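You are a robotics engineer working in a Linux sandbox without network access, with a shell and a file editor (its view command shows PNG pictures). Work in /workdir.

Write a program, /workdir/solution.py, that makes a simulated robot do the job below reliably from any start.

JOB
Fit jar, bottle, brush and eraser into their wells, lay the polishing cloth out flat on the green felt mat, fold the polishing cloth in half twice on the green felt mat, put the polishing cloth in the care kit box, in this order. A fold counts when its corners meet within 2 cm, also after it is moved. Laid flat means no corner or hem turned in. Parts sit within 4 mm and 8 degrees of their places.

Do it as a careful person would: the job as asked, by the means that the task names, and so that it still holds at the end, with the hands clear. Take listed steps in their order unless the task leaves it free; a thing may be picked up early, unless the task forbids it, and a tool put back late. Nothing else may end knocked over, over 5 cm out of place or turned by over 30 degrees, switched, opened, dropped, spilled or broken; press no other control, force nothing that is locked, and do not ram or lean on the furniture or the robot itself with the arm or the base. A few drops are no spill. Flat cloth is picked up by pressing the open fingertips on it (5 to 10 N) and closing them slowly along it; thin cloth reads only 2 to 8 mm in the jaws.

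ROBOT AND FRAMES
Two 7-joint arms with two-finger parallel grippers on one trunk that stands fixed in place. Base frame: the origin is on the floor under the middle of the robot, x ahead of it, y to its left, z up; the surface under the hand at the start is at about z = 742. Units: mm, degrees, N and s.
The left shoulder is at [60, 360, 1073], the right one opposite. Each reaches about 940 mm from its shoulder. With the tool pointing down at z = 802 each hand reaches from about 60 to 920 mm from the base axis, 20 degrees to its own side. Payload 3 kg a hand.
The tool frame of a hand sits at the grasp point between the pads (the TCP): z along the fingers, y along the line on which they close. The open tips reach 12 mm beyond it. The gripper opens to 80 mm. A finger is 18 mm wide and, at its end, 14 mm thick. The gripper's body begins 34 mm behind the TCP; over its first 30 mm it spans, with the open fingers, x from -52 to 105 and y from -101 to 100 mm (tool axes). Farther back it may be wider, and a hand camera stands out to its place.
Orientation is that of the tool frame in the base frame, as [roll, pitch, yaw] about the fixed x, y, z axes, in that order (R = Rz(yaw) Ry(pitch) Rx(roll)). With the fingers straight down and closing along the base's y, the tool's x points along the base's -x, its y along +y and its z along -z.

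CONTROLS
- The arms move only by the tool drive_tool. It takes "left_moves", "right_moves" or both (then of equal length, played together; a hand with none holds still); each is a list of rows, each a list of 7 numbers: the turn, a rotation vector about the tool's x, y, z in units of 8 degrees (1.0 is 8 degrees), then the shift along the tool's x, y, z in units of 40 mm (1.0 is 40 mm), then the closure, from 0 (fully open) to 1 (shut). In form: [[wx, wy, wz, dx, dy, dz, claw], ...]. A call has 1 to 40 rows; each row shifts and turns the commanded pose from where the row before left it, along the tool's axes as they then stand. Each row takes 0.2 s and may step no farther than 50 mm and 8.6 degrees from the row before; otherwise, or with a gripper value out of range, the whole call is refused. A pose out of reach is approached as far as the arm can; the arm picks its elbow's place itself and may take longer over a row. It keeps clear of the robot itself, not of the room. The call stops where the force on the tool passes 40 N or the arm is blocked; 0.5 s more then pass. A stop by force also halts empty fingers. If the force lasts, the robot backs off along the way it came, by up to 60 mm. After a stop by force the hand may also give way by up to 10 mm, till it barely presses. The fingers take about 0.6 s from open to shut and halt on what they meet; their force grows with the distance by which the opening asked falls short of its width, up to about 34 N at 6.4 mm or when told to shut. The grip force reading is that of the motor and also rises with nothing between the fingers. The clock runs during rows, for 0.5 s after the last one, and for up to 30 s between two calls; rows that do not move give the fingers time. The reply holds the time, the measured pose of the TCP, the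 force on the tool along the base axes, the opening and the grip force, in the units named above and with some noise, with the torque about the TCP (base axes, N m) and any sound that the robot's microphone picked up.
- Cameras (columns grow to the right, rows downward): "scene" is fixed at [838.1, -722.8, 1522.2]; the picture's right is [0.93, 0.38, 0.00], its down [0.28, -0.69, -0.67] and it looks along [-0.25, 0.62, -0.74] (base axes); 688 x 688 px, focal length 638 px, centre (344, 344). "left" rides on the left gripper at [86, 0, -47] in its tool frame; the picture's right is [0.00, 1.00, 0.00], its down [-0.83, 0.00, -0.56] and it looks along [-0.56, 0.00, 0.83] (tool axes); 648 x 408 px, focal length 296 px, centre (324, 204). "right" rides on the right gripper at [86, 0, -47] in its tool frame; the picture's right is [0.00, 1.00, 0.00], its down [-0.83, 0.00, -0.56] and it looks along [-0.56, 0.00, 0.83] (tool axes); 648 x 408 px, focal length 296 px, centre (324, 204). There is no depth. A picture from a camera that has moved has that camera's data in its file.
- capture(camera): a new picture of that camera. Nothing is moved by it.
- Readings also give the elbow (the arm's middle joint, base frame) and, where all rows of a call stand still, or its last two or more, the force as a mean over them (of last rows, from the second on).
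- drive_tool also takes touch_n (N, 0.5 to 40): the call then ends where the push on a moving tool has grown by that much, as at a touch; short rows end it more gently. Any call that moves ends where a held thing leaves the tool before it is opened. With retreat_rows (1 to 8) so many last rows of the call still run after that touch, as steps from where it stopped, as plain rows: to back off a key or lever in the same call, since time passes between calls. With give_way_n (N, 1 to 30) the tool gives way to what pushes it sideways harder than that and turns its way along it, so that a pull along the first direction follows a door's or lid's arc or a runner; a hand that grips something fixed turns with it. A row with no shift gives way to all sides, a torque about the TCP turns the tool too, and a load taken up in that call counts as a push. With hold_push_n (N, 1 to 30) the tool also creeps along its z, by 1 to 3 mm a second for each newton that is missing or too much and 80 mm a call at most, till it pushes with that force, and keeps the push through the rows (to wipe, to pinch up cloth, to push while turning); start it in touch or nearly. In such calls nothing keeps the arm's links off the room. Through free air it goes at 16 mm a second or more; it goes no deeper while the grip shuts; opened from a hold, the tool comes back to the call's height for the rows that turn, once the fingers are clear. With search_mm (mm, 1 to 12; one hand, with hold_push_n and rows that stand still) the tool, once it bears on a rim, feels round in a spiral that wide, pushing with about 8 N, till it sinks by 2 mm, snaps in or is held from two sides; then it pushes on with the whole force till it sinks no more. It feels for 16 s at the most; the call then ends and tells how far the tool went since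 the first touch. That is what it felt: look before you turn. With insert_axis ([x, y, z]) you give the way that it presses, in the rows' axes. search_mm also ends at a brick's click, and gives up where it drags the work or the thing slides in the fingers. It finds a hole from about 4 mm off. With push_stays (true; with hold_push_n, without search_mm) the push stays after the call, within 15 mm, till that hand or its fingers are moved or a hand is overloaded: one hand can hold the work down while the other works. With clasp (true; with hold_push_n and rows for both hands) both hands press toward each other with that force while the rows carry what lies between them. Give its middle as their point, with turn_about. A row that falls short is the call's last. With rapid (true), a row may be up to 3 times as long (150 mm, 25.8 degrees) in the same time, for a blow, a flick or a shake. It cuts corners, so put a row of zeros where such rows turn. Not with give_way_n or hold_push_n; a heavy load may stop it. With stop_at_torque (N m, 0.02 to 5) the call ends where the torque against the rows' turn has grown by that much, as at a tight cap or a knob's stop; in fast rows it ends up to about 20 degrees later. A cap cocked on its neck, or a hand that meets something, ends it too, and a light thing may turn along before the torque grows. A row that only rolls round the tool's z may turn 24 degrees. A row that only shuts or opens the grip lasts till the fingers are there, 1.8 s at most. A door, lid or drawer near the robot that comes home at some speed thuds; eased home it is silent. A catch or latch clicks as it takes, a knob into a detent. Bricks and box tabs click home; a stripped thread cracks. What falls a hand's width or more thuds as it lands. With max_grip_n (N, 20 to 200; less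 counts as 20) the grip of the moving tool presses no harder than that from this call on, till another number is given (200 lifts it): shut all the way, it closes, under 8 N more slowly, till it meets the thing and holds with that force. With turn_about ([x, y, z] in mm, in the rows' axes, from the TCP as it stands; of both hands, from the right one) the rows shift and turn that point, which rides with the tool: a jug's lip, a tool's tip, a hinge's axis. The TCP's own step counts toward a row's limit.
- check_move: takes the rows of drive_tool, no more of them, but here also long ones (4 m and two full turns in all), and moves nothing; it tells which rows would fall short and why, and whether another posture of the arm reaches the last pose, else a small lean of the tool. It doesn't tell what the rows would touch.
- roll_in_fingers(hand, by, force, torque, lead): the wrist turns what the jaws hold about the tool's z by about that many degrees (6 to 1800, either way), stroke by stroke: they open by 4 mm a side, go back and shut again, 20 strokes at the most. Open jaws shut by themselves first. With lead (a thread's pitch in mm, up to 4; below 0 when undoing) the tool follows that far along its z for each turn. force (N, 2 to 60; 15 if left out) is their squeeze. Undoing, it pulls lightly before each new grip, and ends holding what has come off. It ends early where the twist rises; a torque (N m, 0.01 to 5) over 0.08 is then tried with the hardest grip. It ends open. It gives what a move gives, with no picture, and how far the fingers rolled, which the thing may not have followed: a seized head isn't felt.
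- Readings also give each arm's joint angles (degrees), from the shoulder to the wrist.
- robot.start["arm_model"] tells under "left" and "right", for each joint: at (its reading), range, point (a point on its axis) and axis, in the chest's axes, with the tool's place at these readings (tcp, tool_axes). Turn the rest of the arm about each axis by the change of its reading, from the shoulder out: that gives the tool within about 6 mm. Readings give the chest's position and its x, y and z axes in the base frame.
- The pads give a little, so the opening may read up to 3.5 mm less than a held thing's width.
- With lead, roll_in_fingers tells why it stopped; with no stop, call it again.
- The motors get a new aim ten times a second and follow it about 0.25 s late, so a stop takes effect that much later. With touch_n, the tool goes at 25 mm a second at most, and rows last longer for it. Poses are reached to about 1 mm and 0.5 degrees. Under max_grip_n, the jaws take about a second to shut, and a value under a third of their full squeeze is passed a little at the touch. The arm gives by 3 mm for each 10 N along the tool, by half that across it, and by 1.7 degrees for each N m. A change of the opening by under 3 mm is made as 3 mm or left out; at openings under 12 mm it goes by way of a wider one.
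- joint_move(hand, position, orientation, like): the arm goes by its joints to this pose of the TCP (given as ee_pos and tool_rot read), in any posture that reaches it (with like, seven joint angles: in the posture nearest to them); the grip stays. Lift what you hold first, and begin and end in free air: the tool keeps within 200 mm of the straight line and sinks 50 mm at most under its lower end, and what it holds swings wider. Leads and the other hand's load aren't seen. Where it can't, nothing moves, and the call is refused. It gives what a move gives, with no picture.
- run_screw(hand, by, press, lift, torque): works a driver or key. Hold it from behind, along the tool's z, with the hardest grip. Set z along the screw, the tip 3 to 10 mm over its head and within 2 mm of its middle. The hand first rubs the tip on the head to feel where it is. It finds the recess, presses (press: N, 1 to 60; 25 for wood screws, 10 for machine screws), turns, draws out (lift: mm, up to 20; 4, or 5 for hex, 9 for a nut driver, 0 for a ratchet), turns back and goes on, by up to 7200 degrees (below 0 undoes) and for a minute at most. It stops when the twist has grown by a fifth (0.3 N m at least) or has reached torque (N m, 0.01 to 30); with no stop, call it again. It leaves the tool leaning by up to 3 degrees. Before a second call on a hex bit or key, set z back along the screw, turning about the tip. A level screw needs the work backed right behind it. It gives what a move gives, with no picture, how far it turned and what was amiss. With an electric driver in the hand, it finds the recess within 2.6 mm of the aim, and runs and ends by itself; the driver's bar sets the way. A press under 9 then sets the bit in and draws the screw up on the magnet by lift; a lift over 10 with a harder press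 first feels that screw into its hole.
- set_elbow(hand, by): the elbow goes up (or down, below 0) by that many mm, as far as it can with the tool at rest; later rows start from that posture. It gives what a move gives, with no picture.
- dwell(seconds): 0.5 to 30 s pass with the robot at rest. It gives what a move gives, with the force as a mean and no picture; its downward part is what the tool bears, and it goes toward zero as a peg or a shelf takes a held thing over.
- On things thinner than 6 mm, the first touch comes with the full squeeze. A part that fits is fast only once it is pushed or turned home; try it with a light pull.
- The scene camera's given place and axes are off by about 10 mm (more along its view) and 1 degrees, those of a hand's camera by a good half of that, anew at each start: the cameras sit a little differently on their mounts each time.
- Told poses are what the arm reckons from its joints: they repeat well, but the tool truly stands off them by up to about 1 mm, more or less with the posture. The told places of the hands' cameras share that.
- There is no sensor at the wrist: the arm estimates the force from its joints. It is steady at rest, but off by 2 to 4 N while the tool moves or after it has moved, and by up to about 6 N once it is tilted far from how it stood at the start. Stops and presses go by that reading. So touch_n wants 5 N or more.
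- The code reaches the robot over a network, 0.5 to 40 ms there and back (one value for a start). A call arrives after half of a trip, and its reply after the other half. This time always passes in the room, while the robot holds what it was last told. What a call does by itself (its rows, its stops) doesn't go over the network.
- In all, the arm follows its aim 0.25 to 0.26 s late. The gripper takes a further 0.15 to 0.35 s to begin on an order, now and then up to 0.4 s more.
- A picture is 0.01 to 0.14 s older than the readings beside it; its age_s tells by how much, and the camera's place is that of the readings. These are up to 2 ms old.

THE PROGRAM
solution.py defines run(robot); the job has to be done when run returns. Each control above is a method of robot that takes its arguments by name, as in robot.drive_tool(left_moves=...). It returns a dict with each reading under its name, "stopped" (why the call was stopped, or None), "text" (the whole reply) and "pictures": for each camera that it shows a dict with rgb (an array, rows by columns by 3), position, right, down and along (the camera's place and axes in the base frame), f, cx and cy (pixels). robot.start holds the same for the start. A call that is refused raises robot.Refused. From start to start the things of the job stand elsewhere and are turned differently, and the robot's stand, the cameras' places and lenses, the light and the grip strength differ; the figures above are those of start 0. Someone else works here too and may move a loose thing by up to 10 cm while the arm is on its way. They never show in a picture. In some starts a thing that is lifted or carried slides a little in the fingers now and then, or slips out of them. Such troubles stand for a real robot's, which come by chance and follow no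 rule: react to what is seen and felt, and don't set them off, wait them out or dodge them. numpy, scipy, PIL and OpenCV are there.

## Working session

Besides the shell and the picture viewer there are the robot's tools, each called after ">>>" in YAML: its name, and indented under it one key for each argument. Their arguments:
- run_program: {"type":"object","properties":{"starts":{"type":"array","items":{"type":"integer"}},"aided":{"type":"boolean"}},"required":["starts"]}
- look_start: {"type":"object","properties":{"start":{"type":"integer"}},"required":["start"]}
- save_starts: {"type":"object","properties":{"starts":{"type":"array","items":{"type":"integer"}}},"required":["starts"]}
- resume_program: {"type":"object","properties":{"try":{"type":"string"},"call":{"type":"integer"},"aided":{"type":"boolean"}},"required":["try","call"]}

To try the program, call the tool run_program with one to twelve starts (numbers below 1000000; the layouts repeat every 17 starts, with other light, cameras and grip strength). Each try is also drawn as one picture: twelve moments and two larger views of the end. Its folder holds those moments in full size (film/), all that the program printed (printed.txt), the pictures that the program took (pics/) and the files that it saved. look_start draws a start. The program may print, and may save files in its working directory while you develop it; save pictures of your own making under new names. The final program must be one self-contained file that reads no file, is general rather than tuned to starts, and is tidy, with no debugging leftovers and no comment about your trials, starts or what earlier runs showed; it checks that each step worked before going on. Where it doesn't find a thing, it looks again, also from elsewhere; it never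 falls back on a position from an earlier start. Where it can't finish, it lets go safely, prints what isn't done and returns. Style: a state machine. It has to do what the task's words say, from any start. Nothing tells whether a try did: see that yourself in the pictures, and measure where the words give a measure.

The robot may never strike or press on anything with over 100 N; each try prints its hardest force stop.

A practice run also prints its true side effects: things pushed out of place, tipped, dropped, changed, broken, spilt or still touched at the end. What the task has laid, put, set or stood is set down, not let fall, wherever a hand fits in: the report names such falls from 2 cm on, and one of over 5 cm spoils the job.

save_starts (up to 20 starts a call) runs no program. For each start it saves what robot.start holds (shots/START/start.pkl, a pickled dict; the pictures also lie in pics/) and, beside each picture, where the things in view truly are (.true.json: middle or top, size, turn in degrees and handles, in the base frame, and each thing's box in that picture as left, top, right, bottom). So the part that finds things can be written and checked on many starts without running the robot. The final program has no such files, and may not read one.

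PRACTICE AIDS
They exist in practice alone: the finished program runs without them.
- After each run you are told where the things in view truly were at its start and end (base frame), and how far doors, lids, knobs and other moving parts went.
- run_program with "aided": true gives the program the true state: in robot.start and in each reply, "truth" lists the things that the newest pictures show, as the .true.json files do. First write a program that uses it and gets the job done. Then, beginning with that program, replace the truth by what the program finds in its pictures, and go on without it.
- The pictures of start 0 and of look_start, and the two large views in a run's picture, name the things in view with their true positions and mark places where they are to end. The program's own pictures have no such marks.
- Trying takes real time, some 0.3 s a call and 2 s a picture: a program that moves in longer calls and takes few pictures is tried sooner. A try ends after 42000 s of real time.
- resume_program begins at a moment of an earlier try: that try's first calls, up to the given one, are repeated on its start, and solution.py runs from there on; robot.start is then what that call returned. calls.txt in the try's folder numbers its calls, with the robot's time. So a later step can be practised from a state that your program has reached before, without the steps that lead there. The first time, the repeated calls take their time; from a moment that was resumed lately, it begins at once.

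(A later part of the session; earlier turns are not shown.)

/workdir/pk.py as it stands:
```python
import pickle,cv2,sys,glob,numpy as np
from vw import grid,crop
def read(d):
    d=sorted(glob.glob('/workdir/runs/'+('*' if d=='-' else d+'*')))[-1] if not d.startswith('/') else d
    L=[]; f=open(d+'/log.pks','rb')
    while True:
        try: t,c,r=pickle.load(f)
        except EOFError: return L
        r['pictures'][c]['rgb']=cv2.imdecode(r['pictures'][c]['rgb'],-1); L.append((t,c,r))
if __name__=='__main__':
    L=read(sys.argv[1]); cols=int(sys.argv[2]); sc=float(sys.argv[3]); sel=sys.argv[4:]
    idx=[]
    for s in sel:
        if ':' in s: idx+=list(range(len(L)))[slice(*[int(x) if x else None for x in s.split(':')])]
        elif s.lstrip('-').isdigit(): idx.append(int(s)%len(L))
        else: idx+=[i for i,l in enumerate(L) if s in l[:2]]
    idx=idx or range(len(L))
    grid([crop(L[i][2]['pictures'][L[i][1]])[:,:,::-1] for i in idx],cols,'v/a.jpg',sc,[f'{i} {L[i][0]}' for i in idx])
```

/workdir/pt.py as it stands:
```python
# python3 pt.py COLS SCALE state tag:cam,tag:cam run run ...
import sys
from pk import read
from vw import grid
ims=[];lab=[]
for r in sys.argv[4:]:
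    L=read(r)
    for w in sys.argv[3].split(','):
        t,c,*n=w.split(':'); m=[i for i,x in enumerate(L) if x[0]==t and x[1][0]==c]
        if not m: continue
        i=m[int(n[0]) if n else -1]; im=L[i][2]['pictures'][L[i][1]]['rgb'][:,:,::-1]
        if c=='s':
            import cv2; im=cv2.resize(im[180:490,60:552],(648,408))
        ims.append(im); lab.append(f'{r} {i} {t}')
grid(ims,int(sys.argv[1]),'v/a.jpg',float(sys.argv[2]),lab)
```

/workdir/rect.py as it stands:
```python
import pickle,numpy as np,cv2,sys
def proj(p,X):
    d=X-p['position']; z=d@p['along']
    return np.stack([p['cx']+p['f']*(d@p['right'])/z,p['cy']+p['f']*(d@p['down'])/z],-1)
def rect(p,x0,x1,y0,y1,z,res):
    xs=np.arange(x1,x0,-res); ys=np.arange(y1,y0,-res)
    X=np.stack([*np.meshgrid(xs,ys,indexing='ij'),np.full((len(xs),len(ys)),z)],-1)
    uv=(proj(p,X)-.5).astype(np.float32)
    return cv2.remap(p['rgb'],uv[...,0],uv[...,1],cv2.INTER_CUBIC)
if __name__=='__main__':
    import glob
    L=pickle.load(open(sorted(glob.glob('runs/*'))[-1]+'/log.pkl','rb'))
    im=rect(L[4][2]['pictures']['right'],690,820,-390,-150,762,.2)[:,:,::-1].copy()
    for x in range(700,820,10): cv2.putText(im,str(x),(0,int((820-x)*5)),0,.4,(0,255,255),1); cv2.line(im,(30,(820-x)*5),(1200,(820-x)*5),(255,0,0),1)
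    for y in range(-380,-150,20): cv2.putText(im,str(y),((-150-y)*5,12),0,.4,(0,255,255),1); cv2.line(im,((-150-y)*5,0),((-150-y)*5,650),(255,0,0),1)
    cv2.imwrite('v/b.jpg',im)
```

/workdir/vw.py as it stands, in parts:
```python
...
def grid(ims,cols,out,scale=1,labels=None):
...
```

```bash
cd /workdir; awk '/== fold_twice/{c++} c==1' runs/097_start214/trace.txt | head -40 | cut -c1-330; python3 -c "import mujoco" 
```

```text
== fold_twice  (after call 195)
#196 t=257.3 real 1 n=1   | l [429.3, 418.9, 999.6] [-179.9, 0.0, 179.9] F[1.7, 0.3, -1.1] o79.9 g0 | r [639.4, 8.0, 1030.2] [-179.9, -19.9, -163.5] F[1.9, -1.2, 1.5] o79.9 g0
#197 t=260.4 real 2 n=13   | l [670.9, 102.5, 889.3] [-179.7, 19.7, 88.2] F[2.3, -1.1, 0.2] o75.1 g0 | r [664.2, -95.5, 890.2] [179.6, 20.0, -91.5] F[2.2, -1.0, -0.4] o75.1 g0
#198 pic 42 left fold_twice
     truth care kit box [616, -320, 746]
     truth care kit box [655, -320, 755]
#199 pic 43 right fold_twice
     truth care kit box [616, -320, 746]
     truth care kit box [655, -320, 755]
#200 t=262.1 real 1 n=5   | l [670.2, 52.8, 786.5] [-179.5, 19.8, 88.3] F[2.5, 0.5, 0.8] o75.1 g0 | r [666.2, -45.7, 787.4] [179.3, 20.0, -91.8] F[1.8, -3.3, 2.3] o75.1 g0
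#201 t=263.0 real 2 n=2   | l [670.2, 52.6, 761.5] [-179.6, 19.8, 88.3] F[0.8, 0.5, -0.1] o75.1 g0 | r [666.0, -46.4, 761.9] [179.3, 20.1, -91.7] F[4.0, -3.5, -1.0] o75.1 g0
#202 t=264.7 real 6 n=6   | l [671.1, 52.5, 759.0] [180.0, 19.7, 88.2] F[-4.5, 3.9, 22.5] o74.9 g0 | r [666.4, -46.1, 758.4] [-180.0, 20.0, -91.6] F[-3.1, -6.0, 19.9] o74.9 g0
#203 t=268.4 real 16 n=11 {'max_grip_n': 200} stopped in row 11 (right hand): the held thing left the tool; the commanded pose is now the measured one | l [673.6, 52.5, 759.7] [179.7, 19.8, 88.4] F[1.8, 0.6, 2.7] o20.9 g0 | r [669.1, -45.8, 759.0] [-179.9, 19.8, -91.7] F[3.3, -3.5, 3.0] o20.9 g0
#204 t=269.3 real 4 n=2   | l [673.4, 52.4, 759.2] [179.8, 19.7, 88.2] F[5.0, 3.2, 18.1] o20.7 g0 | r [669.2, -45.8, 758.6] [-179.9, 19.9, -91.7] F[4.3, -5.0, 17.7] o20.9 g1
#205 t=270.6 real 6 n=4   | l [668.1, 51.4, 759.9] [-179.4, 20.1, 88.3] F[3.5, -1.4, -0.2] o20.9 g0 | r [665.6, -44.7, 760.2] [179.5, 19.8, -91.8] F[2.7, -2.3, 0.5] o20.7 g0
#206 t=272.1 real 7 n=1 {'max_grip_n': 20}  | l [668.7, 51.4, 760.3] [-179.5, 20.1, 88.3] F[1.9, -1.0, -0.8] o14.9 g17 | r [665.8, -45.1, 760.7] [179.6, 19.8, -91.3] F[2.8, -2.6, 2.2] o13.9 g15
#207 t=272.9 real 3 n=1 {'max_grip_n': 20}  | l [668.7, 51.4, 760.4] [-179.5, 20.1, 88.3] F[1.8, -0.9, -1.0] o14.9 g17 | r [665.8, -45.1, 760.7] [179.6, 19.8, -91.3] F[2.7, -2.5, 2.2] o13.9 g16
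#208 t=273.6 real 3 n=1 {'max_grip_n': 20}  | l [668.7, 51.4, 760.4] [-179.5, 20.1, 88.3] F[1.8, -0.9, -0.9] o14.9 g16 | r [665.8, -45.1, 760.7] [179.6, 19.8, -91.3] F[2.9, -2.8, 2.1] o13.9 g16
#209 t=274.3 real 3 n=1 {'max_grip_n': 20}  | l [668.7, 51.4, 760.4] [-179.5, 20.1, 88.3] F[1.9, -0.9, -1.0] o14.9 g17 | r [665.8, -45.1, 760.7] [179.6, 19.8, -91.3] F[2.8, -2.6, 2.1] o13.9 g16
#210 pic 44 left Dlift
     truth polishing cloth [[540, 68, 743], [795, 71, 746], [786, 79, 746], [535, 69, 744]] 0.42 773.0
     truth care kit box [616, -320, 746]
     truth care kit box [655, -320, 755]
#211 pic 45 right Dlift
     truth care kit box [616, -320, 746]
     truth care kit box [655, -320, 755]
   @ Dlift [[540, 68, 743], [795, 71, 746], [786, 79, 746], [535, 69, 744]] 773.0 o [14.9, 13.9] [669, 51, 760]
#212 t=275.9 real 7 n=1   | l [668.7, 51.4, 760.5] [-179.5, 20.1, 88.3] F[1.8, -0.8, -1.0] o22.0 g0 | r [665.7, -45.1, 760.7] [179.6, 19.8, -91.8] F[2.3, -2.4, 1.5] o22.0 g0
#213 t=276.7 real 3 n=1   | l [668.5, 51.4, 761.4] [-179.5, 20.1, 88.3] F[1.7, -0.8, -1.2] o22.0 g0 | r [665.7, -45.1, 760.8] [179.6, 19.8, -91.8] F[2.4, -2.4, 1.7] o22.0 g0
#214 t=278.4 real 7 n=6   | l [669.2, 51.3, 759.1] [180.0, 20.0, 88.2] F[-3.6, 3.0, 21.2] o22.0 g0 | r [666.3, -44.7, 758.3] [179.9, 19.9, -91.7] F[-1.9, -4.2, 20.4] o22.0 g0
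#215 t=297.0 real 74 n=11 {'max_grip_n': 200}  | l [670.1, 51.8, 760.1] [179.9, 20.0, 88.2] F[2.0, 1.7, 1.2] o75.4 g0 | r [666.3, -44.8, 759.3] [179.9, 19.8, -91.7] F[3.4, -1.9, 1.1] o74.7 g0
#216 t=298.1 real 4 n=3   | l [667.8, 51.8, 792.9] [-179.5, 19.9, 88.4] F[1.9, -1.5, -0.1] o75.4 g0 | r [665.4, -45.6, 792.9] [179.3, 19.8, -91.9] F[3.8, -2.2, -0.3] o74.7 g0
#217 t=299.4 real 1 n=3   | l [669.6, 101.9, 889.8] [-179.6, 19.9, 88.4] F[2.1, 0.0, 0.3] o75.4 g0 | r [664.7, -95.7, 890.1] [179.4, 19.9, -91.9] F[3.2, -4.1, -0.1] o74.7 g0
   cpu 0.2
== place_strip  (after call 217)
#218 t=300.1 real 1 n=1   | l [669.6, 101.6, 889.5] [-179.5, 19.9, 88.4] F[2.3, -0.1, 0.2] o75.4 g0
#219 t=303.3 real 2 n=13   | l [431.0, 419.9, 1000.3] [-179.9, 0.1, -180.0] F[2.5, -1.6, -0.6] o79.9 g0
#220 t=304.0 real 0 n=1   | r [664.8, -96.0, 890.0] [179.4, 19.9, -91.9] F[4.3, -0.1, 0.6] o74.7 g0
#221 t=306.7 real 2 n=11   | r [605.0, -8.7, 1030.4] [179.7, -9.8, -163.5] F[0.8, -1.8, -1.0] o79.7 g0
#222 pic 46 right place_strip
```

```bash
cd /workdir; cat > zz.py <<'EOF'
# python3 zz.py COLS run:tag:cam:n ...   crops round the fingertips
import sys,cv2
from pk import read
from vw import grid
ims=[];lab=[];C={}
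for w in sys.argv[2:]:
    r,t,c,n=w.split(':'); L=C.setdefault(r,None) or read(r); C[r]=L
    m=[i for i,x in enumerate(L) if x[0]==t and x[1][0]==c]; i=m[int(n)]
    im=L[i][2]['pictures'][L[i][1]]['rgb'][:,:,::-1][170:408,174:474]
    ims.append(cv2.resize(im,None,fx=1.7,fy=1.7,interpolation=cv2.INTER_CUBIC)); lab.append(f'{r[-3:]} {t} {c} {n}')
grid(ims,int(sys.argv[1]),'v/a.jpg',1,lab)
EOF
python3 zz.py 3 097_start209:Dlift:l:0 097_start213:Dlift:l:2 097_start216:Dlift:l:0 097_start214:Dlift:l:0 097_start213:Dlift:l:4 097_start212:Dlift:l:0 097_start209:Dlift:r:0 097_start214:Dlift:r:0 097_start212:Dlift:r:0
```

```text
(no output)
```

View /workdir/v/a.jpg

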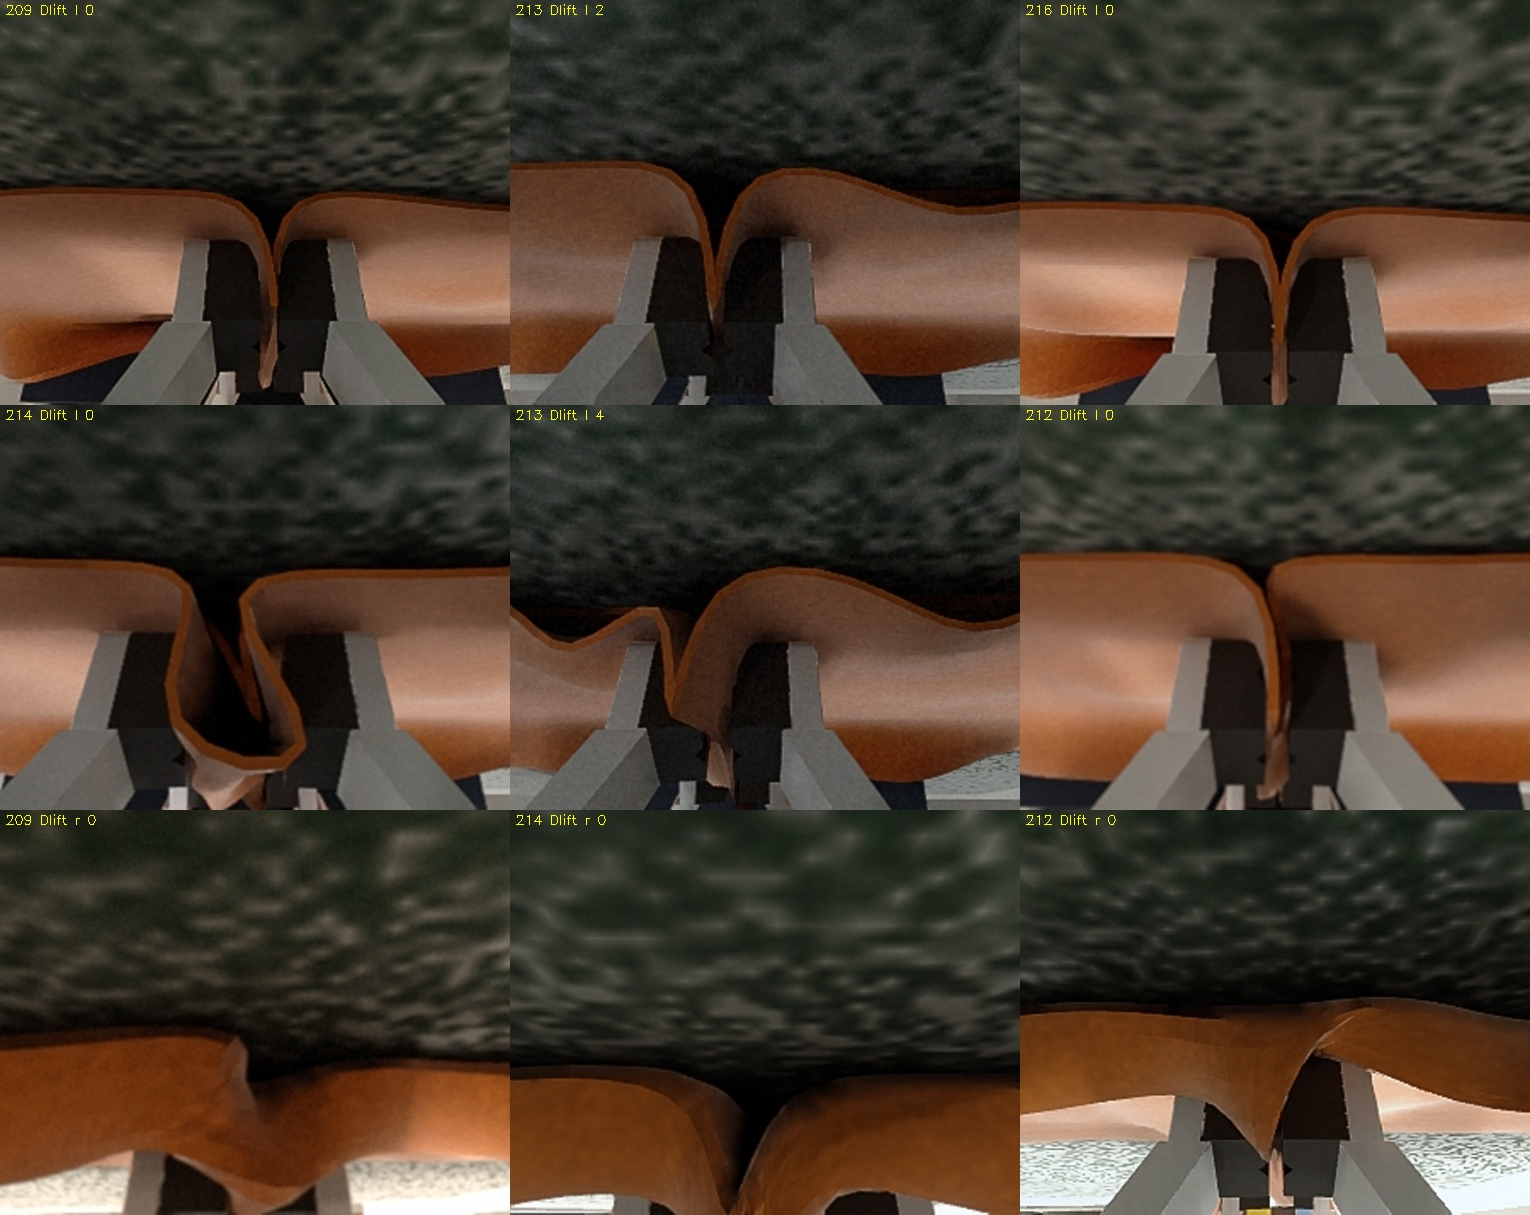

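```bash
cd /workdir; ls runs | sed 's/_start.*//' | uniq -c | tail -22 | tr '\n' ' '; echo; python3 fs.py 081 hang,over | cut -c1-120 | head -90
```

```text
      1 075       1 076       1 077       1 078      12 079      12 080      12 081       1 082       1 083       1 084       4 086       1 087      12 088       1 089       1 090       1 091      12 092      12 093      12 094      12 095      12 096      12 097 
121 th 25 pin 0 hang 0
   strip   c0 660,155 | 7,-302,2 9,-300,3 7,5,3  
   shut    c0 536,75 | 265,-13,2 259,-9,3 -3,8,2  
   hanging c0 758,61 | 26,-2,13 37,4,25 -9,2,14 M47 
   tapy    c0 678,55 | 2,2,6 -3,7,7 -9,5,1 M12 
   tapx    c0 674,56 | 1,2,6 -3,7,7 -6,5,1 M9 
   above   c0 674,56 | 1,2,6 -3,7,7 -6,5,1 M9 
   down    c0 674,56 | 1,2,6 -3,7,7 -6,5,1 M9 
   gathered c0 675,53 | 1,-1,6 -6,7,6 -7,6,1 M11 
   shut    c0 673,51 | 1,-2,6 -9,7,6 -7,6,1 M13 
   hanging c0 655,32 | -3,2,118 -13,12,122 -11,-4,104 M24 
   landing c0 675,-332 | -7,1,7 -23,3,7 -6,0,5 M23 
   laid    c0 676,-334 | -6,2,9 -15,12,10 -7,0,6 M19 
   loosed  c0 676,-334 | -7,2,9 -16,12,10 -7,0,6 M20 
   rest    c0 676,-334 | -6,2,9 -16,12,10 -7,0,6 M20 
   rest    c0 679,-345 | -7,1,9 -17,11,10 -7,-1,6 M20 
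122 th 33 pin 0 hang 0
   strip   c0 667,179 | 3,-301,2 4,-296,3 4,10,1  
   shut    c0 540,101 | 264,-13,2 258,-9,3 -5,3,2  
   hanging c0 769,86 | 10,-1,14 35,10,29 -8,1,15 M46 
   tapy    c0 671,86 | 3,4,6 -5,16,6 -8,3,1 M17 
   tapx    c0 670,87 | 1,4,6 -7,16,6 -8,3,1 M17 
   above   c0 670,87 | 1,4,6 -7,16,6 -8,3,1 M17 
   down    c0 670,87 | 1,4,6 -9,18,5 -8,3,1 M20 
   gathered c0 668,87 | 4,-2,5 -10,14,6 -9,4,1 M21 
   shut    c0 665,89 | 5,-11,7 -18,9,9 -9,3,1 M30 
   hanging c0 678,60 | 5,6,127 -17,32,141 -91,-22,63 M120 
   landing c0 686,-260 | 2,4,10 -17,34,25 -43,19,5 M47 
   laid    c0 688,-273 | 5,0,7 -27,35,5 -46,27,5 M57 
   loosed  c0 687,-269 | 6,5,7 -25,29,5 -45,23,5 M54 
   rest    c0 687,-268 | 6,6,7 -25,28,5 -45,22,5 M53 
123 th 17 pin 1 hang 0
   strip   c0 664,156 | 9,-302,2 11,-300,2 2,7,2  
   shut    c0 539,77 | 261,-10,2 259,-9,3 -5,3,2  
   hanging c0 785,65 | 1,-5,17 15,1,27 -20,5,14 M37 
   tapy    c0 672,69 | 3,-5,6 -4,2,7 -8,3,1 M14 
   tapx    c0 668,70 | 3,-6,5 -2,2,6 -5,4,1 M13 
   above   c0 668,70 | 3,-6,5 -2,2,6 -5,4,1 M13 
   down    c0 669,70 | 2,-7,4 -3,1,7 -6,4,1 M13 
   gathered c0 669,70 | 2,-7,4 -3,1,7 -6,4,1 M13 
   shut    c0 669,70 | 2,-7,4 -3,1,7 -6,4,1 M13 
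   hanging c0 628,41 | 10,-7,101 5,1,107 -22,-26,80 M46 
   landing c0 671,-298 | 7,-11,5 -1,-8,7 -26,-53,5 M59 
   laid    c0 673,-307 | 5,-12,8 -1,-6,8 -34,-56,5 M65 
   loosed  c0 673,-308 | 6,-10,8 0,-3,8 -34,-56,5 M65 
   rest    c0 672,-308 | 7,-10,7 1,-3,8 -34,-56,5 M65 
   rest    c0 673,-320 | 7,-9,8 1,-3,9 -30,-59,5 M66 
124 th 25 pin 1 hang 0
   strip   c0 666,181 | 0,-303,3 2,-298,3 4,7,1  
   shut    c0 527,97 | 286,-19,3 274,-10,3 6,11,1  
   strip   c0 527,97 | 286,-19,3 274,-10,3 6,11,1  
   shut    c0 538,110 | 263,-28,2 260,-25,3 -4,4,2  
   hanging c0 777,82 | 26,-7,22 29,4,29 -17,6,15 M48 
   tapy    c0 670,97 | 8,-6,6 1,4,6 -9,3,1 M19 
   tapx    c0 668,98 | 3,-8,6 -2,4,7 -8,3,1 M16 
   above   c0 668,98 | 3,-8,6 -2,4,7 -8,3,1 M16 
   down    c0 667,98 | 4,-7,2 -1,3,9 -7,3,1 M14 
   gathered c0 667,98 | 4,-7,2 -1,3,9 -7,3,1 M14 
   shut    c0 667,98 | 4,-7,2 -1,3,8 -7,3,1 M14 
   hanging c0 631,69 | 1,3,104 -5,16,105 -8,-4,96 M22 
   landing c0 663,-226 | -3,4,5 -10,15,5 -9,-6,5 M21 
   laid    c0 665,-225 | 0,2,9 -3,15,10 -9,-7,5 M23 
   loosed  c0 665,-224 | 0,3,9 -3,16,10 -9,-7,5 M24 
   rest    c0 665,-224 | 1,1,10 -1,14,10 -9,-8,5 M23 
   rest    c0 670,-236 | 1,1,10 -3,13,10 -9,-8,5 M22 
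125 th 33 pin 1 hang 0
   strip   c0 663,160 | 13,-305,2 14,-306,4 6,-2,3  
   shut    c0 517,68 | 299,-8,3 283,-2,3 20,12,2  
   strip   c0 517,68 | 299,-8,3 283,-2,3 20,12,2  
   shut    c0 524,60 | 281,5,3 274,10,3 10,5,2  
   strip   c0 524,60 | 281,5,3 274,10,3 10,5,2  
   shut    c0 528,53 | 283,10,2 273,18,3 5,3,2  
   strip   c0 528,53 | 283,10,2 273,18,3 5,3,2  
   shut    c0 529,45 | 284,24,3 279,28,3 8,4,2  
   strip   c0 529,45 | 284,24,3 279,28,3 8,4,2  
   shut    c0 532,19 | 282,49,3 274,55,3 5,12,1  
   strip   c0 532,19 | 282,49,3 274,55,3 5,12,1  
   shut    c0 534,9 | 278,68,3 270,73,3 12,14,2  
   strip   c0 534,9 | 278,68,3 270,73,3 12,14,2  
   shut    c0 550,16 | 260,67,2 257,71,3 1,2,3  
   hanging c0 770,59 | 36,12,14 36,20,20 -7,-9,15 M52 
   tapy    c0 676,34 | 1,5,6 -2,11,7 -6,-8,1 M20 
   tapx    c0 671,34 | 0,5,5 -3,11,6 -3,-7,1 M18 
   above   c0 671,34 | 0,5,5 -3,11,6 -3,-7,1 M18 
   down    c0 671,34 | 0,5,4 -4,10,7 -3,-7,1 M18 
   gathered c0 671,34 | 0,4,4 -4,10,7 -3,-7,1 M18 
   shut    c0 671,34 | 0,4,4 -4,10,8 -3,-7,1 M18 
   hanging c0 649,-18 | 0,10,109 3,17,108 1,-38,87 M58 
   landing c0 662,-363 | 2,11,5 6,19,5 8,-29,5 M48 
   laid    c0 663,-361 | -1,12,5 1,22,5 10,-31,7 M53 
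```

```bash
cd /workdir; mkdir -p ls; cat > ls/model.py <<'EOF'
# My own rough model of a cloth and two grippers, fitted to what the practice runs showed. For trying ideas only.
import mujoco, numpy as np
DEF=dict(dt=0.002,mass=0.025,young=3e5,thick=1e-3,mu_c=0.6,mu_m=0.5,mu_f=1.5,imp=0.999,ref=0.004,arm=0.0,solver='CG',it=60,cone='pyramidal',damp=2e-4,rad=0.001,eqimp=0.99,impratio=1,box=False)
def build(**k):
    p={**DEF,**k}; s=f'solref="{p["ref"]} 1" solimp="{p["imp"]} {p["imp"]} 0.001"'
    def hand(h,y):
        fing=''.join(f'''<body name="{h}{n}" gravcomp="1"><joint name="{h}{n}" type="slide" axis="0 {sg} 0" range="0 0.04" damping="60" armature="0.3"/>
          <geom type="box" size=".009 .007 .023" pos="0 {sg*.007} .011" priority="2" friction="{p['mu_f']}" {s} mass="0.05" contype="2" conaffinity="1"/></body>''' for n,sg in (('a',1),('b',-1)))
        return f'''<body name="{h}" gravcomp="1"><joint name="{h}x" type="slide" axis="1 0 0" damping="500"/><joint name="{h}y" type="slide" axis="0 1 0" damping="500"/><joint name="{h}z" type="slide" axis="0 0 1" damping="250"/>
        <joint name="{h}yaw" axis="0 0 1" damping="3" armature=".02"/><joint name="{h}pitch" axis="0 -1 0" damping="3" armature=".02"/><joint name="{h}roll" axis="1 0 0" damping="3" armature=".02"/>
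        <geom type="box" size=".03 .05 .01" pos="0 0 .046" mass="2" priority="2" friction="0.5" {s} contype="2" conaffinity="1"/>{fing}</body>'''
    act=''.join(f'<position joint="{h}{j}" kp="{kp}"/>' for h in 'lr' for j,kp in (('x',6600),('y',6600),('z',2200),('yaw',34),('pitch',34),('roll',34)))
    act+=''.join(f'<position joint="{h}a" kp="21000" forcerange="-68 68"/>' for h in 'lr')
    walls=''
    if p['box']:
        cx,cy=p['box']
        for (x,y,sx,sy,top) in ((0,0,.1,.099,.746),(0,.101,.103,.0015,.768),(0,-.101,.103,.0015,.768),(-.102,0,.0015,.103,.768),(.14,0,.04,.1,.764)):
            walls+=f'<geom type="box" size="{sx} {sy} {(top-.73)/2}" pos="{cx+x} {cy+y} {(top+.73)/2}" priority="1" friction="{p["mu_m"]}" {s} contype="1" conaffinity="3"/>'
    xml=f'''<mujoco><option timestep="{p['dt']}" solver="{p['solver']}" iterations="{p['it']}" tolerance="1e-8" integrator="implicitfast" cone="{p['cone']}" impratio="{p['impratio']}" jacobian="sparse"/><size memory="200M"/>
    <worldbody><geom type="plane" size="2 2 .1" pos="0 0 .742" priority="1" friction="{p['mu_m']}" {s} contype="1" conaffinity="3"/>{walls}
    <flexcomp name="c" type="grid" count="15 15 1" spacing=".0217 .0217 .0217" pos="0 0 0" dim="2" radius="{p['rad']}" mass="{p['mass']}">
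      <edge equality="true" solref="{p['ref']} 1" solimp="{p['eqimp']} {p['eqimp']} 0.001"/><contact selfcollide="auto" internal="false" friction="{p['mu_c']}" {s} contype="1" conaffinity="3"/>
      <elasticity young="{p['young']}" poisson="0.0" thickness="{p['thick']}" elastic2d="bend"/></flexcomp>
    {hand('l',.3)}{hand('r',-.3)}</worldbody>
    <equality>{''.join(f'<joint joint1="{h}a" joint2="{h}b" solref="0.004 1" solimp=".99 .99 .001"/>' for h in 'lr')}</equality><actuator>{act}</actuator></mujoco>'''
    m=mujoco.MjModel.from_xml_string(xml)
    m.dof_damping[:675]=p['damp']; m.dof_armature[:675]=p['arm']
    if p['arm']: mujoco.mj_setConst(m,mujoco.MjData(m))
    return m
EOF
cat > ls/t0.py <<'EOF'
import time,mujoco,numpy as np
from model import build
m=build(); d=mujoco.MjData(m); print(m.nq,m.nflexelem,m.nflexedge,[m.joint(i).name for i in range(m.njnt-16,m.njnt)], m.flex_elem[:12])
d.qpos[2:675:3]=.7435; d.qpos[675:678]=d.ctrl[0:3]=(0,.3,1); d.qpos[683:686]=d.ctrl[6:9]=(0,-.3,1)
t=time.time()
for i in range(500): mujoco.mj_step(m,d)
print(time.time()-t,d.ncon,d.nefc,d.flexvert_xpos[[0,1,15,224]],d.solver_niter[:2])
EOF
cd ls; python3 t0.py; grep -h "TRUE" ../runs/097_start209/trace.txt | cut -c1-220
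```

```text
691 392 616 ['lx', 'ly', 'lz', 'lyaw', 'lpitch', 'lroll', 'la', 'lb', 'rx', 'ry', 'rz', 'ryaw', 'rpitch', 'rroll', 'ra', 'rb'] [ 0 15 16  0 16  1  1 16 17  1 17  2]
0.5456006526947021 9 654 [[-0.16375724 -0.11028306  0.74463591]
 [-0.16192065 -0.08832351  0.74399984]
 [-0.14204222 -0.11206263  0.74727332]
 [ 0.1534107   0.13128235  0.80945698]] [60  1]
   > cloth share 0.397 yaw -2.1 [701. 326.] [[604, 416], [530, 275], [849, 265], [885, 350]] [159, 319, 92, 289, 288, 363] TRUE ([134, 287, 114, 280, 256, 354], (0.39, 773.0))
   > cloth share 0.753 yaw -9.6 [669.   4.] [[553, 142], [501, -96], [817, -96], [843, 89]] [244, 316, 187, 295, 355, 389] TRUE ([205, 286, 174, 292, 314, 374], (0.73, 766.0))
   > cloth share 1.008 yaw -5.1 [688. 262.] [[550, 419], [523, 120], [822, 107], [843, 412]] [300, 299, 306, 293, 414, 433] TRUE ([299, 301, 307, 293, 414, 434], (1.0, 753.0))
   > cloth share 1.015 yaw -0.8 [669.  30.] [[518, 176], [514, -123], [816, -113], [812, 192]] [299, 302, 305, 294, 415, 434] TRUE ([300, 302, 306, 293, 415, 434], (1.0, 751.0))
   > cloth share 0.528 yaw 0.6 [597.  31.] [[514, 184], [520, -130], [673, -118], [666, 191]] [314, 153, 309, 152, 341, 353] TRUE ([305, 5, 306, 9, 301, 310], (0.51, 762.0))
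   > cloth share 0.538 yaw -2.4 [670.  28.] [[515, 107], [513, -45], [827, -60], [824, 95]] [152, 314, 155, 309, 354, 341] TRUE ([303, 5, 305, 10, 299, 309], (0.51, 762.0))
   > cloth share 0.278 yaw -4.8 [581.  31.] [[510, 124], [506, -38], [663, -53], [662, 89]] [162, 158, 142, 156, 234, 201] TRUE ([8, 21, 8, 7, 14, 15], (0.27, 782.0))
   > cloth share 0.272 yaw -3.4 [580.  31.] [[509, 124], [506, -35], [664, -51], [659, 94]] [159, 159, 145, 153, 234, 200] TRUE ([8, 15, 7, 7, 10, 10], (0.27, 782.0))
```

```bash
cd /workdir/ls; cat > t0.py <<'EOF'
import time,mujoco,numpy as np
from model import build
for k in (dict(solver='Newton'),dict(solver='Newton',young=3e4),dict(it=200,young=3e4),dict(young=3e4,imp=.99),dict(young=3e4,arm=.002,imp=.99),dict(young=3e4,arm=.002,imp=.99,solver='Newton')):
    m=build(**k); d=mujoco.MjData(m)
    d.qpos[2:675:3]=.7435; d.qpos[675:678]=d.ctrl[0:3]=(0,.3,1); d.qpos[683:686]=d.ctrl[6:9]=(0,-.3,1)
    t=time.time()
    for i in range(250): mujoco.mj_step(m,d)
    print(k,round(time.time()-t,2),d.ncon,d.nefc,d.flexvert_xpos[:,2].min().round(4),d.flexvert_xpos[:,2].max().round(4),d.solver_niter[:2])
EOF
python3 t0.py
```

```text
{'solver': 'Newton'} 1.0 50 819 0.7407 0.7436 [9 1]
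{'solver': 'Newton', 'young': 30000.0} 1.0 50 818 0.741 0.7443 [11  1]
{'it': 200, 'young': 30000.0} 0.81 50 822 0.7411 0.7447 [200   1]
{'young': 30000.0, 'imp': 0.99} 0.33 50 819 0.741 0.746 [60  1]
{'young': 30000.0, 'arm': 0.002, 'imp': 0.99} 0.18 50 820 0.7427 0.7445 [21  1]
{'young': 30000.0, 'arm': 0.002, 'imp': 0.99, 'solver': 'Newton'} 0.51 50 819 0.7428 0.7444 [4 0]
```

```bash
cd /workdir; cat > g2.py <<'EOF'
import glob,re,numpy as np,sys
for d in sorted(sum([glob.glob('/workdir/runs/'+r+'*') for r in sys.argv[1:]],[])):
    st='';cur=None;base=None;o=None
    v=[l[l.find('VARIANT')+11:] for l in open(d+'/printed.txt').read().split('\n') if 'VARIANT' in l][:1]
    out=[]
    for l in open(d+'/trace.txt'):
        if l.startswith('=='):
            st=l.split()[1]
            if st=='fold_twice': base=cur
        m=re.match(r'\s+truth polishing cloth (\[\[.*\]\])(.*)',l)
        if m: cur=np.array(eval(m[1])); top=m[2].split()[-1]
        if st=='fold_twice' and "'max_grip_n': 20}" in l: o=re.findall(r' o([\d.]+)',l)
        if st=='fold_twice' and l.startswith('   @ '):
            t=l.split()[1]
            if t in('shut','Dlift') and o:
                out.append('  o %s B %d T %d top %s'%('/'.join(o),302-np.linalg.norm(cur[0]-cur[1]),305-np.linalg.norm(cur[2]-cur[3]),top)); o=None
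        if out and l.startswith('   @ ') and l.split()[1] in('tapy','after'):
            out[-1]+=' -> '+' '.join('%d,%d'%tuple((p-cur[0])[:2]) for p in cur[1:])+' M%d top %s'%(max(np.linalg.norm(a-b) for a in cur for b in cur),top)
    print(d[-12:],*v); print('\n'.join(out))
EOF
python3 g2.py 079 080 081 | cut -c1-110
```

```text
079_start100  44 DEPTH 48

079_start101  54 DEPTH 48

079_start102  44 DEPTH 28

079_start103  54 DEPTH 28

079_start104  44 DEPTH 38

079_start105  54 DEPTH 38

079_start106  44 DEPTH 48

079_start107  54 DEPTH 48

079_start108  44 DEPTH 28

/079_start97  54 DEPTH 28

/079_start98  44 DEPTH 38

/079_start99  54 DEPTH 38

080_start109 0 WAY A
  o 2.5/6.1 B 44 T 53 top 765.0
  o 2.7/5.2 B 32 T 49 top 772.0
  o 2.7/6.1 B 21 T 34 top 771.0
  o 2.9/5.7 B 26 T 35 top 773.0
  o 2.9/5.0 B 36 T 35 top 771.0
  o 3.1/3.8 B 29 T 37 top 770.0
080_start110 0 WAY B
  o 3.5/9.7 B 37 T 42 top 767.0
080_start111 0 WAY B
  o 2.4/2.8 B 52 T 58 top 768.0
  o 2.4/3.8 B 67 T 74 top 766.0
  o 2.4/4.9 B 52 T 58 top 771.0
  o 2.4/6.6 B 34 T 43 top 769.0
  o 15.0/3.8 B 35 T 48 top 771.0
  o 14.3/3.1 B 34 T 49 top 772.0
  o 3.1/3.5 B 36 T 48 top 772.0
080_start112 0 WAY C
  o 2.5/5.0 B 42 T 53 top 771.0
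  o 2.5/7.3 B 21 T 34 top 774.0
  o 8.4/3.9 B 34 T 30 top 774.0
080_start113 0 WAY C

080_start114 0 WAY A
  o 15.2/2.2 B 37 T 67 top 767.0
  o 5.0/3.4 B 38 T 49 top 767.0
080_start115 0 WAY A
  o 2.2/4.9 B 50 T 80 top 773.0
  o 3.4/7.4 B 35 T 72 top 771.0
080_start116 0 WAY B
  o 6.1/5.8 B 39 T 53 top 769.0
080_start117 0 WAY B
  o 2.5/4.8 B 48 T 59 top 773.0
  o 6.2/4.0 B 32 T 33 top 769.0
080_start118 0 WAY C
  o 3.0/2.6 B 56 T 89 top 767.0
080_start119 0 WAY C
  o 2.6/6.2 B 28 T 41 top 770.0
  o 3.2/3.5 B 38 T 53 top 780.0
080_start120 0 WAY A
  o 3.8/3.4 B 46 T 66 top 767.0
081_start121 th 25 pin 0 hang 0
  o 3.2/3.0 B 36 T 42 top 768.0 -> 2,2 -3,7 -9,5 M12 top 782.0
081_start122 th 33 pin 0 hang 0
  o 3.3/3.0 B 37 T 41 top 770.0 -> 3,4 -5,16 -8,3 M17 top 785.0
081_start123 th 17 pin 1 hang 0
  o 3.4/3.6 B 40 T 40 top 767.0 -> 3,-5 -4,2 -8,3 M14 top 767.0
081_start124 th 25 pin 1 hang 0
  o 2.7/3.6 B 15 T 36 top 767.0
  o 3.3/3.3 B 37 T 39 top 768.0 -> 8,-6 1,4 -9,3 M19 top 782.0
081_start125 th 33 pin 1 hang 0
  o 2.5/2.2 B 2 T 41 top 764.0
  o 2.5/13.5 B 20 T 40 top 769.0
  o 2.5/12.0 B 18 T 36 top 774.0
  o 2.2/14.0 B 16 T 32 top 774.0
  o 2.5/3.8 B 15 T 32 top 772.0
  o 2.5/4.0 B 15 T 40 top 773.0
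  o 4.5/3.8 B 33 T 39 top 770.0 -> 1,5 -2,11 -6,-8 M20 top 772.0
081_start126 th 17 pin 0 hang -15
  o 3.2/3.2 B 33 T 38 top 769.0 -> 4,-6 -8,8 -11,4 M18 top 780.0
081_start127 th 25 pin 0 hang -15
  o 2.5/2.9 B 30 T 43 top 768.0
  o 3.6/2.3 B 47 T 47 top 772.0 -> -11,-23 1,-14 -26,2 M32 top 770.0
081_start128 th 33 pin 0 hang -15
  o 3.4/3.4 B 34 T 37 top 769.0 -> 6,-7 0,5 -6,5 M17 top 779.0
081_start129 th 17 pin 1 hang -15
  o 4.5/3.3 B 36 T 42 top 768.0 -> 5,-5 -3,8 -9,6 M18 top 782.0
081_start130 th 25 pin 1 hang -15
  o 3.0/3.7 B 33 T 38 top 769.0 -> 5,1 -9,16 -7,4 M21 top 766.0
081_start131 th 33 pin 1 hang -15
  o 3.4/3.6 B 35 T 41 top 770.0 -> 7,-3 -11,13 -7,5 M24 top 782.0
081_start132 th 17 pin 0 hang 0
  o 3.4/3.0 B 33 T 37 top 768.0 -> 3,-4 -1,6 -6,4 M13 top 780.0
```

```bash
cd /workdir; for r in 212 216 211; do echo $r; awk '/== square_test/{c++} /== place_packet/{c=0} c==1' runs/097_start$r/trace.txt | grep "truth polishing\|squeeze\|pic" | cut -c1-130 | grep -A1 "square_test\|squeeze" | grep -v "^--\|pic"; done; python3 pt.py 3 0.8 after:l,Q0:l,Q0:r,square_test:l:-1,square_test:r:-1 097_start212 097_start216 097_start209
```

```text
212
   > squeeze left [694.9 100.8 754.   46.8   0.    0. ] width 71.44904993056758 room 4.0
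     truth polishing cloth [[705, 101, 749], [706, 98, 752], [695, 109, 747], [688, 103, 745]] 0.28 792.0
     truth polishing cloth [[704, 102, 752], [704, 100, 753], [696, 105, 747], [689, 99, 745]] 0.28 792.0
     truth polishing cloth [[701, 103, 745], [700, 102, 750], [697, 102, 747], [691, 95, 748]] 0.27 792.0
216
   > squeeze left [656.7  51.  754.   40.2   0.    0. ] width 74.51838446637612 room 4.0
     truth polishing cloth [[665, 50, 743], [665, 47, 746], [658, 59, 749], [649, 56, 743]] 0.27 783.0
     truth polishing cloth [[664, 54, 743], [660, 47, 746], [660, 57, 750], [647, 52, 743]] 0.26 783.0
     truth polishing cloth [[661, 56, 748], [660, 52, 748], [662, 55, 751], [647, 49, 743]] 0.26 784.0
211
   > squeeze left [637.2  46.5 754.   44.1   0.    0. ] width 65.76395186646675 room 4.0
     truth polishing cloth [[645, 51, 752], [644, 47, 752], [633, 58, 752], [628, 49, 743]] 0.28 769.0
     truth polishing cloth [[647, 50, 751], [644, 45, 752], [636, 55, 752], [630, 45, 743]] 0.28 770.0
     truth polishing cloth [[646, 52, 750], [642, 46, 751], [639, 52, 752], [631, 42, 743]] 0.27 770.0
```

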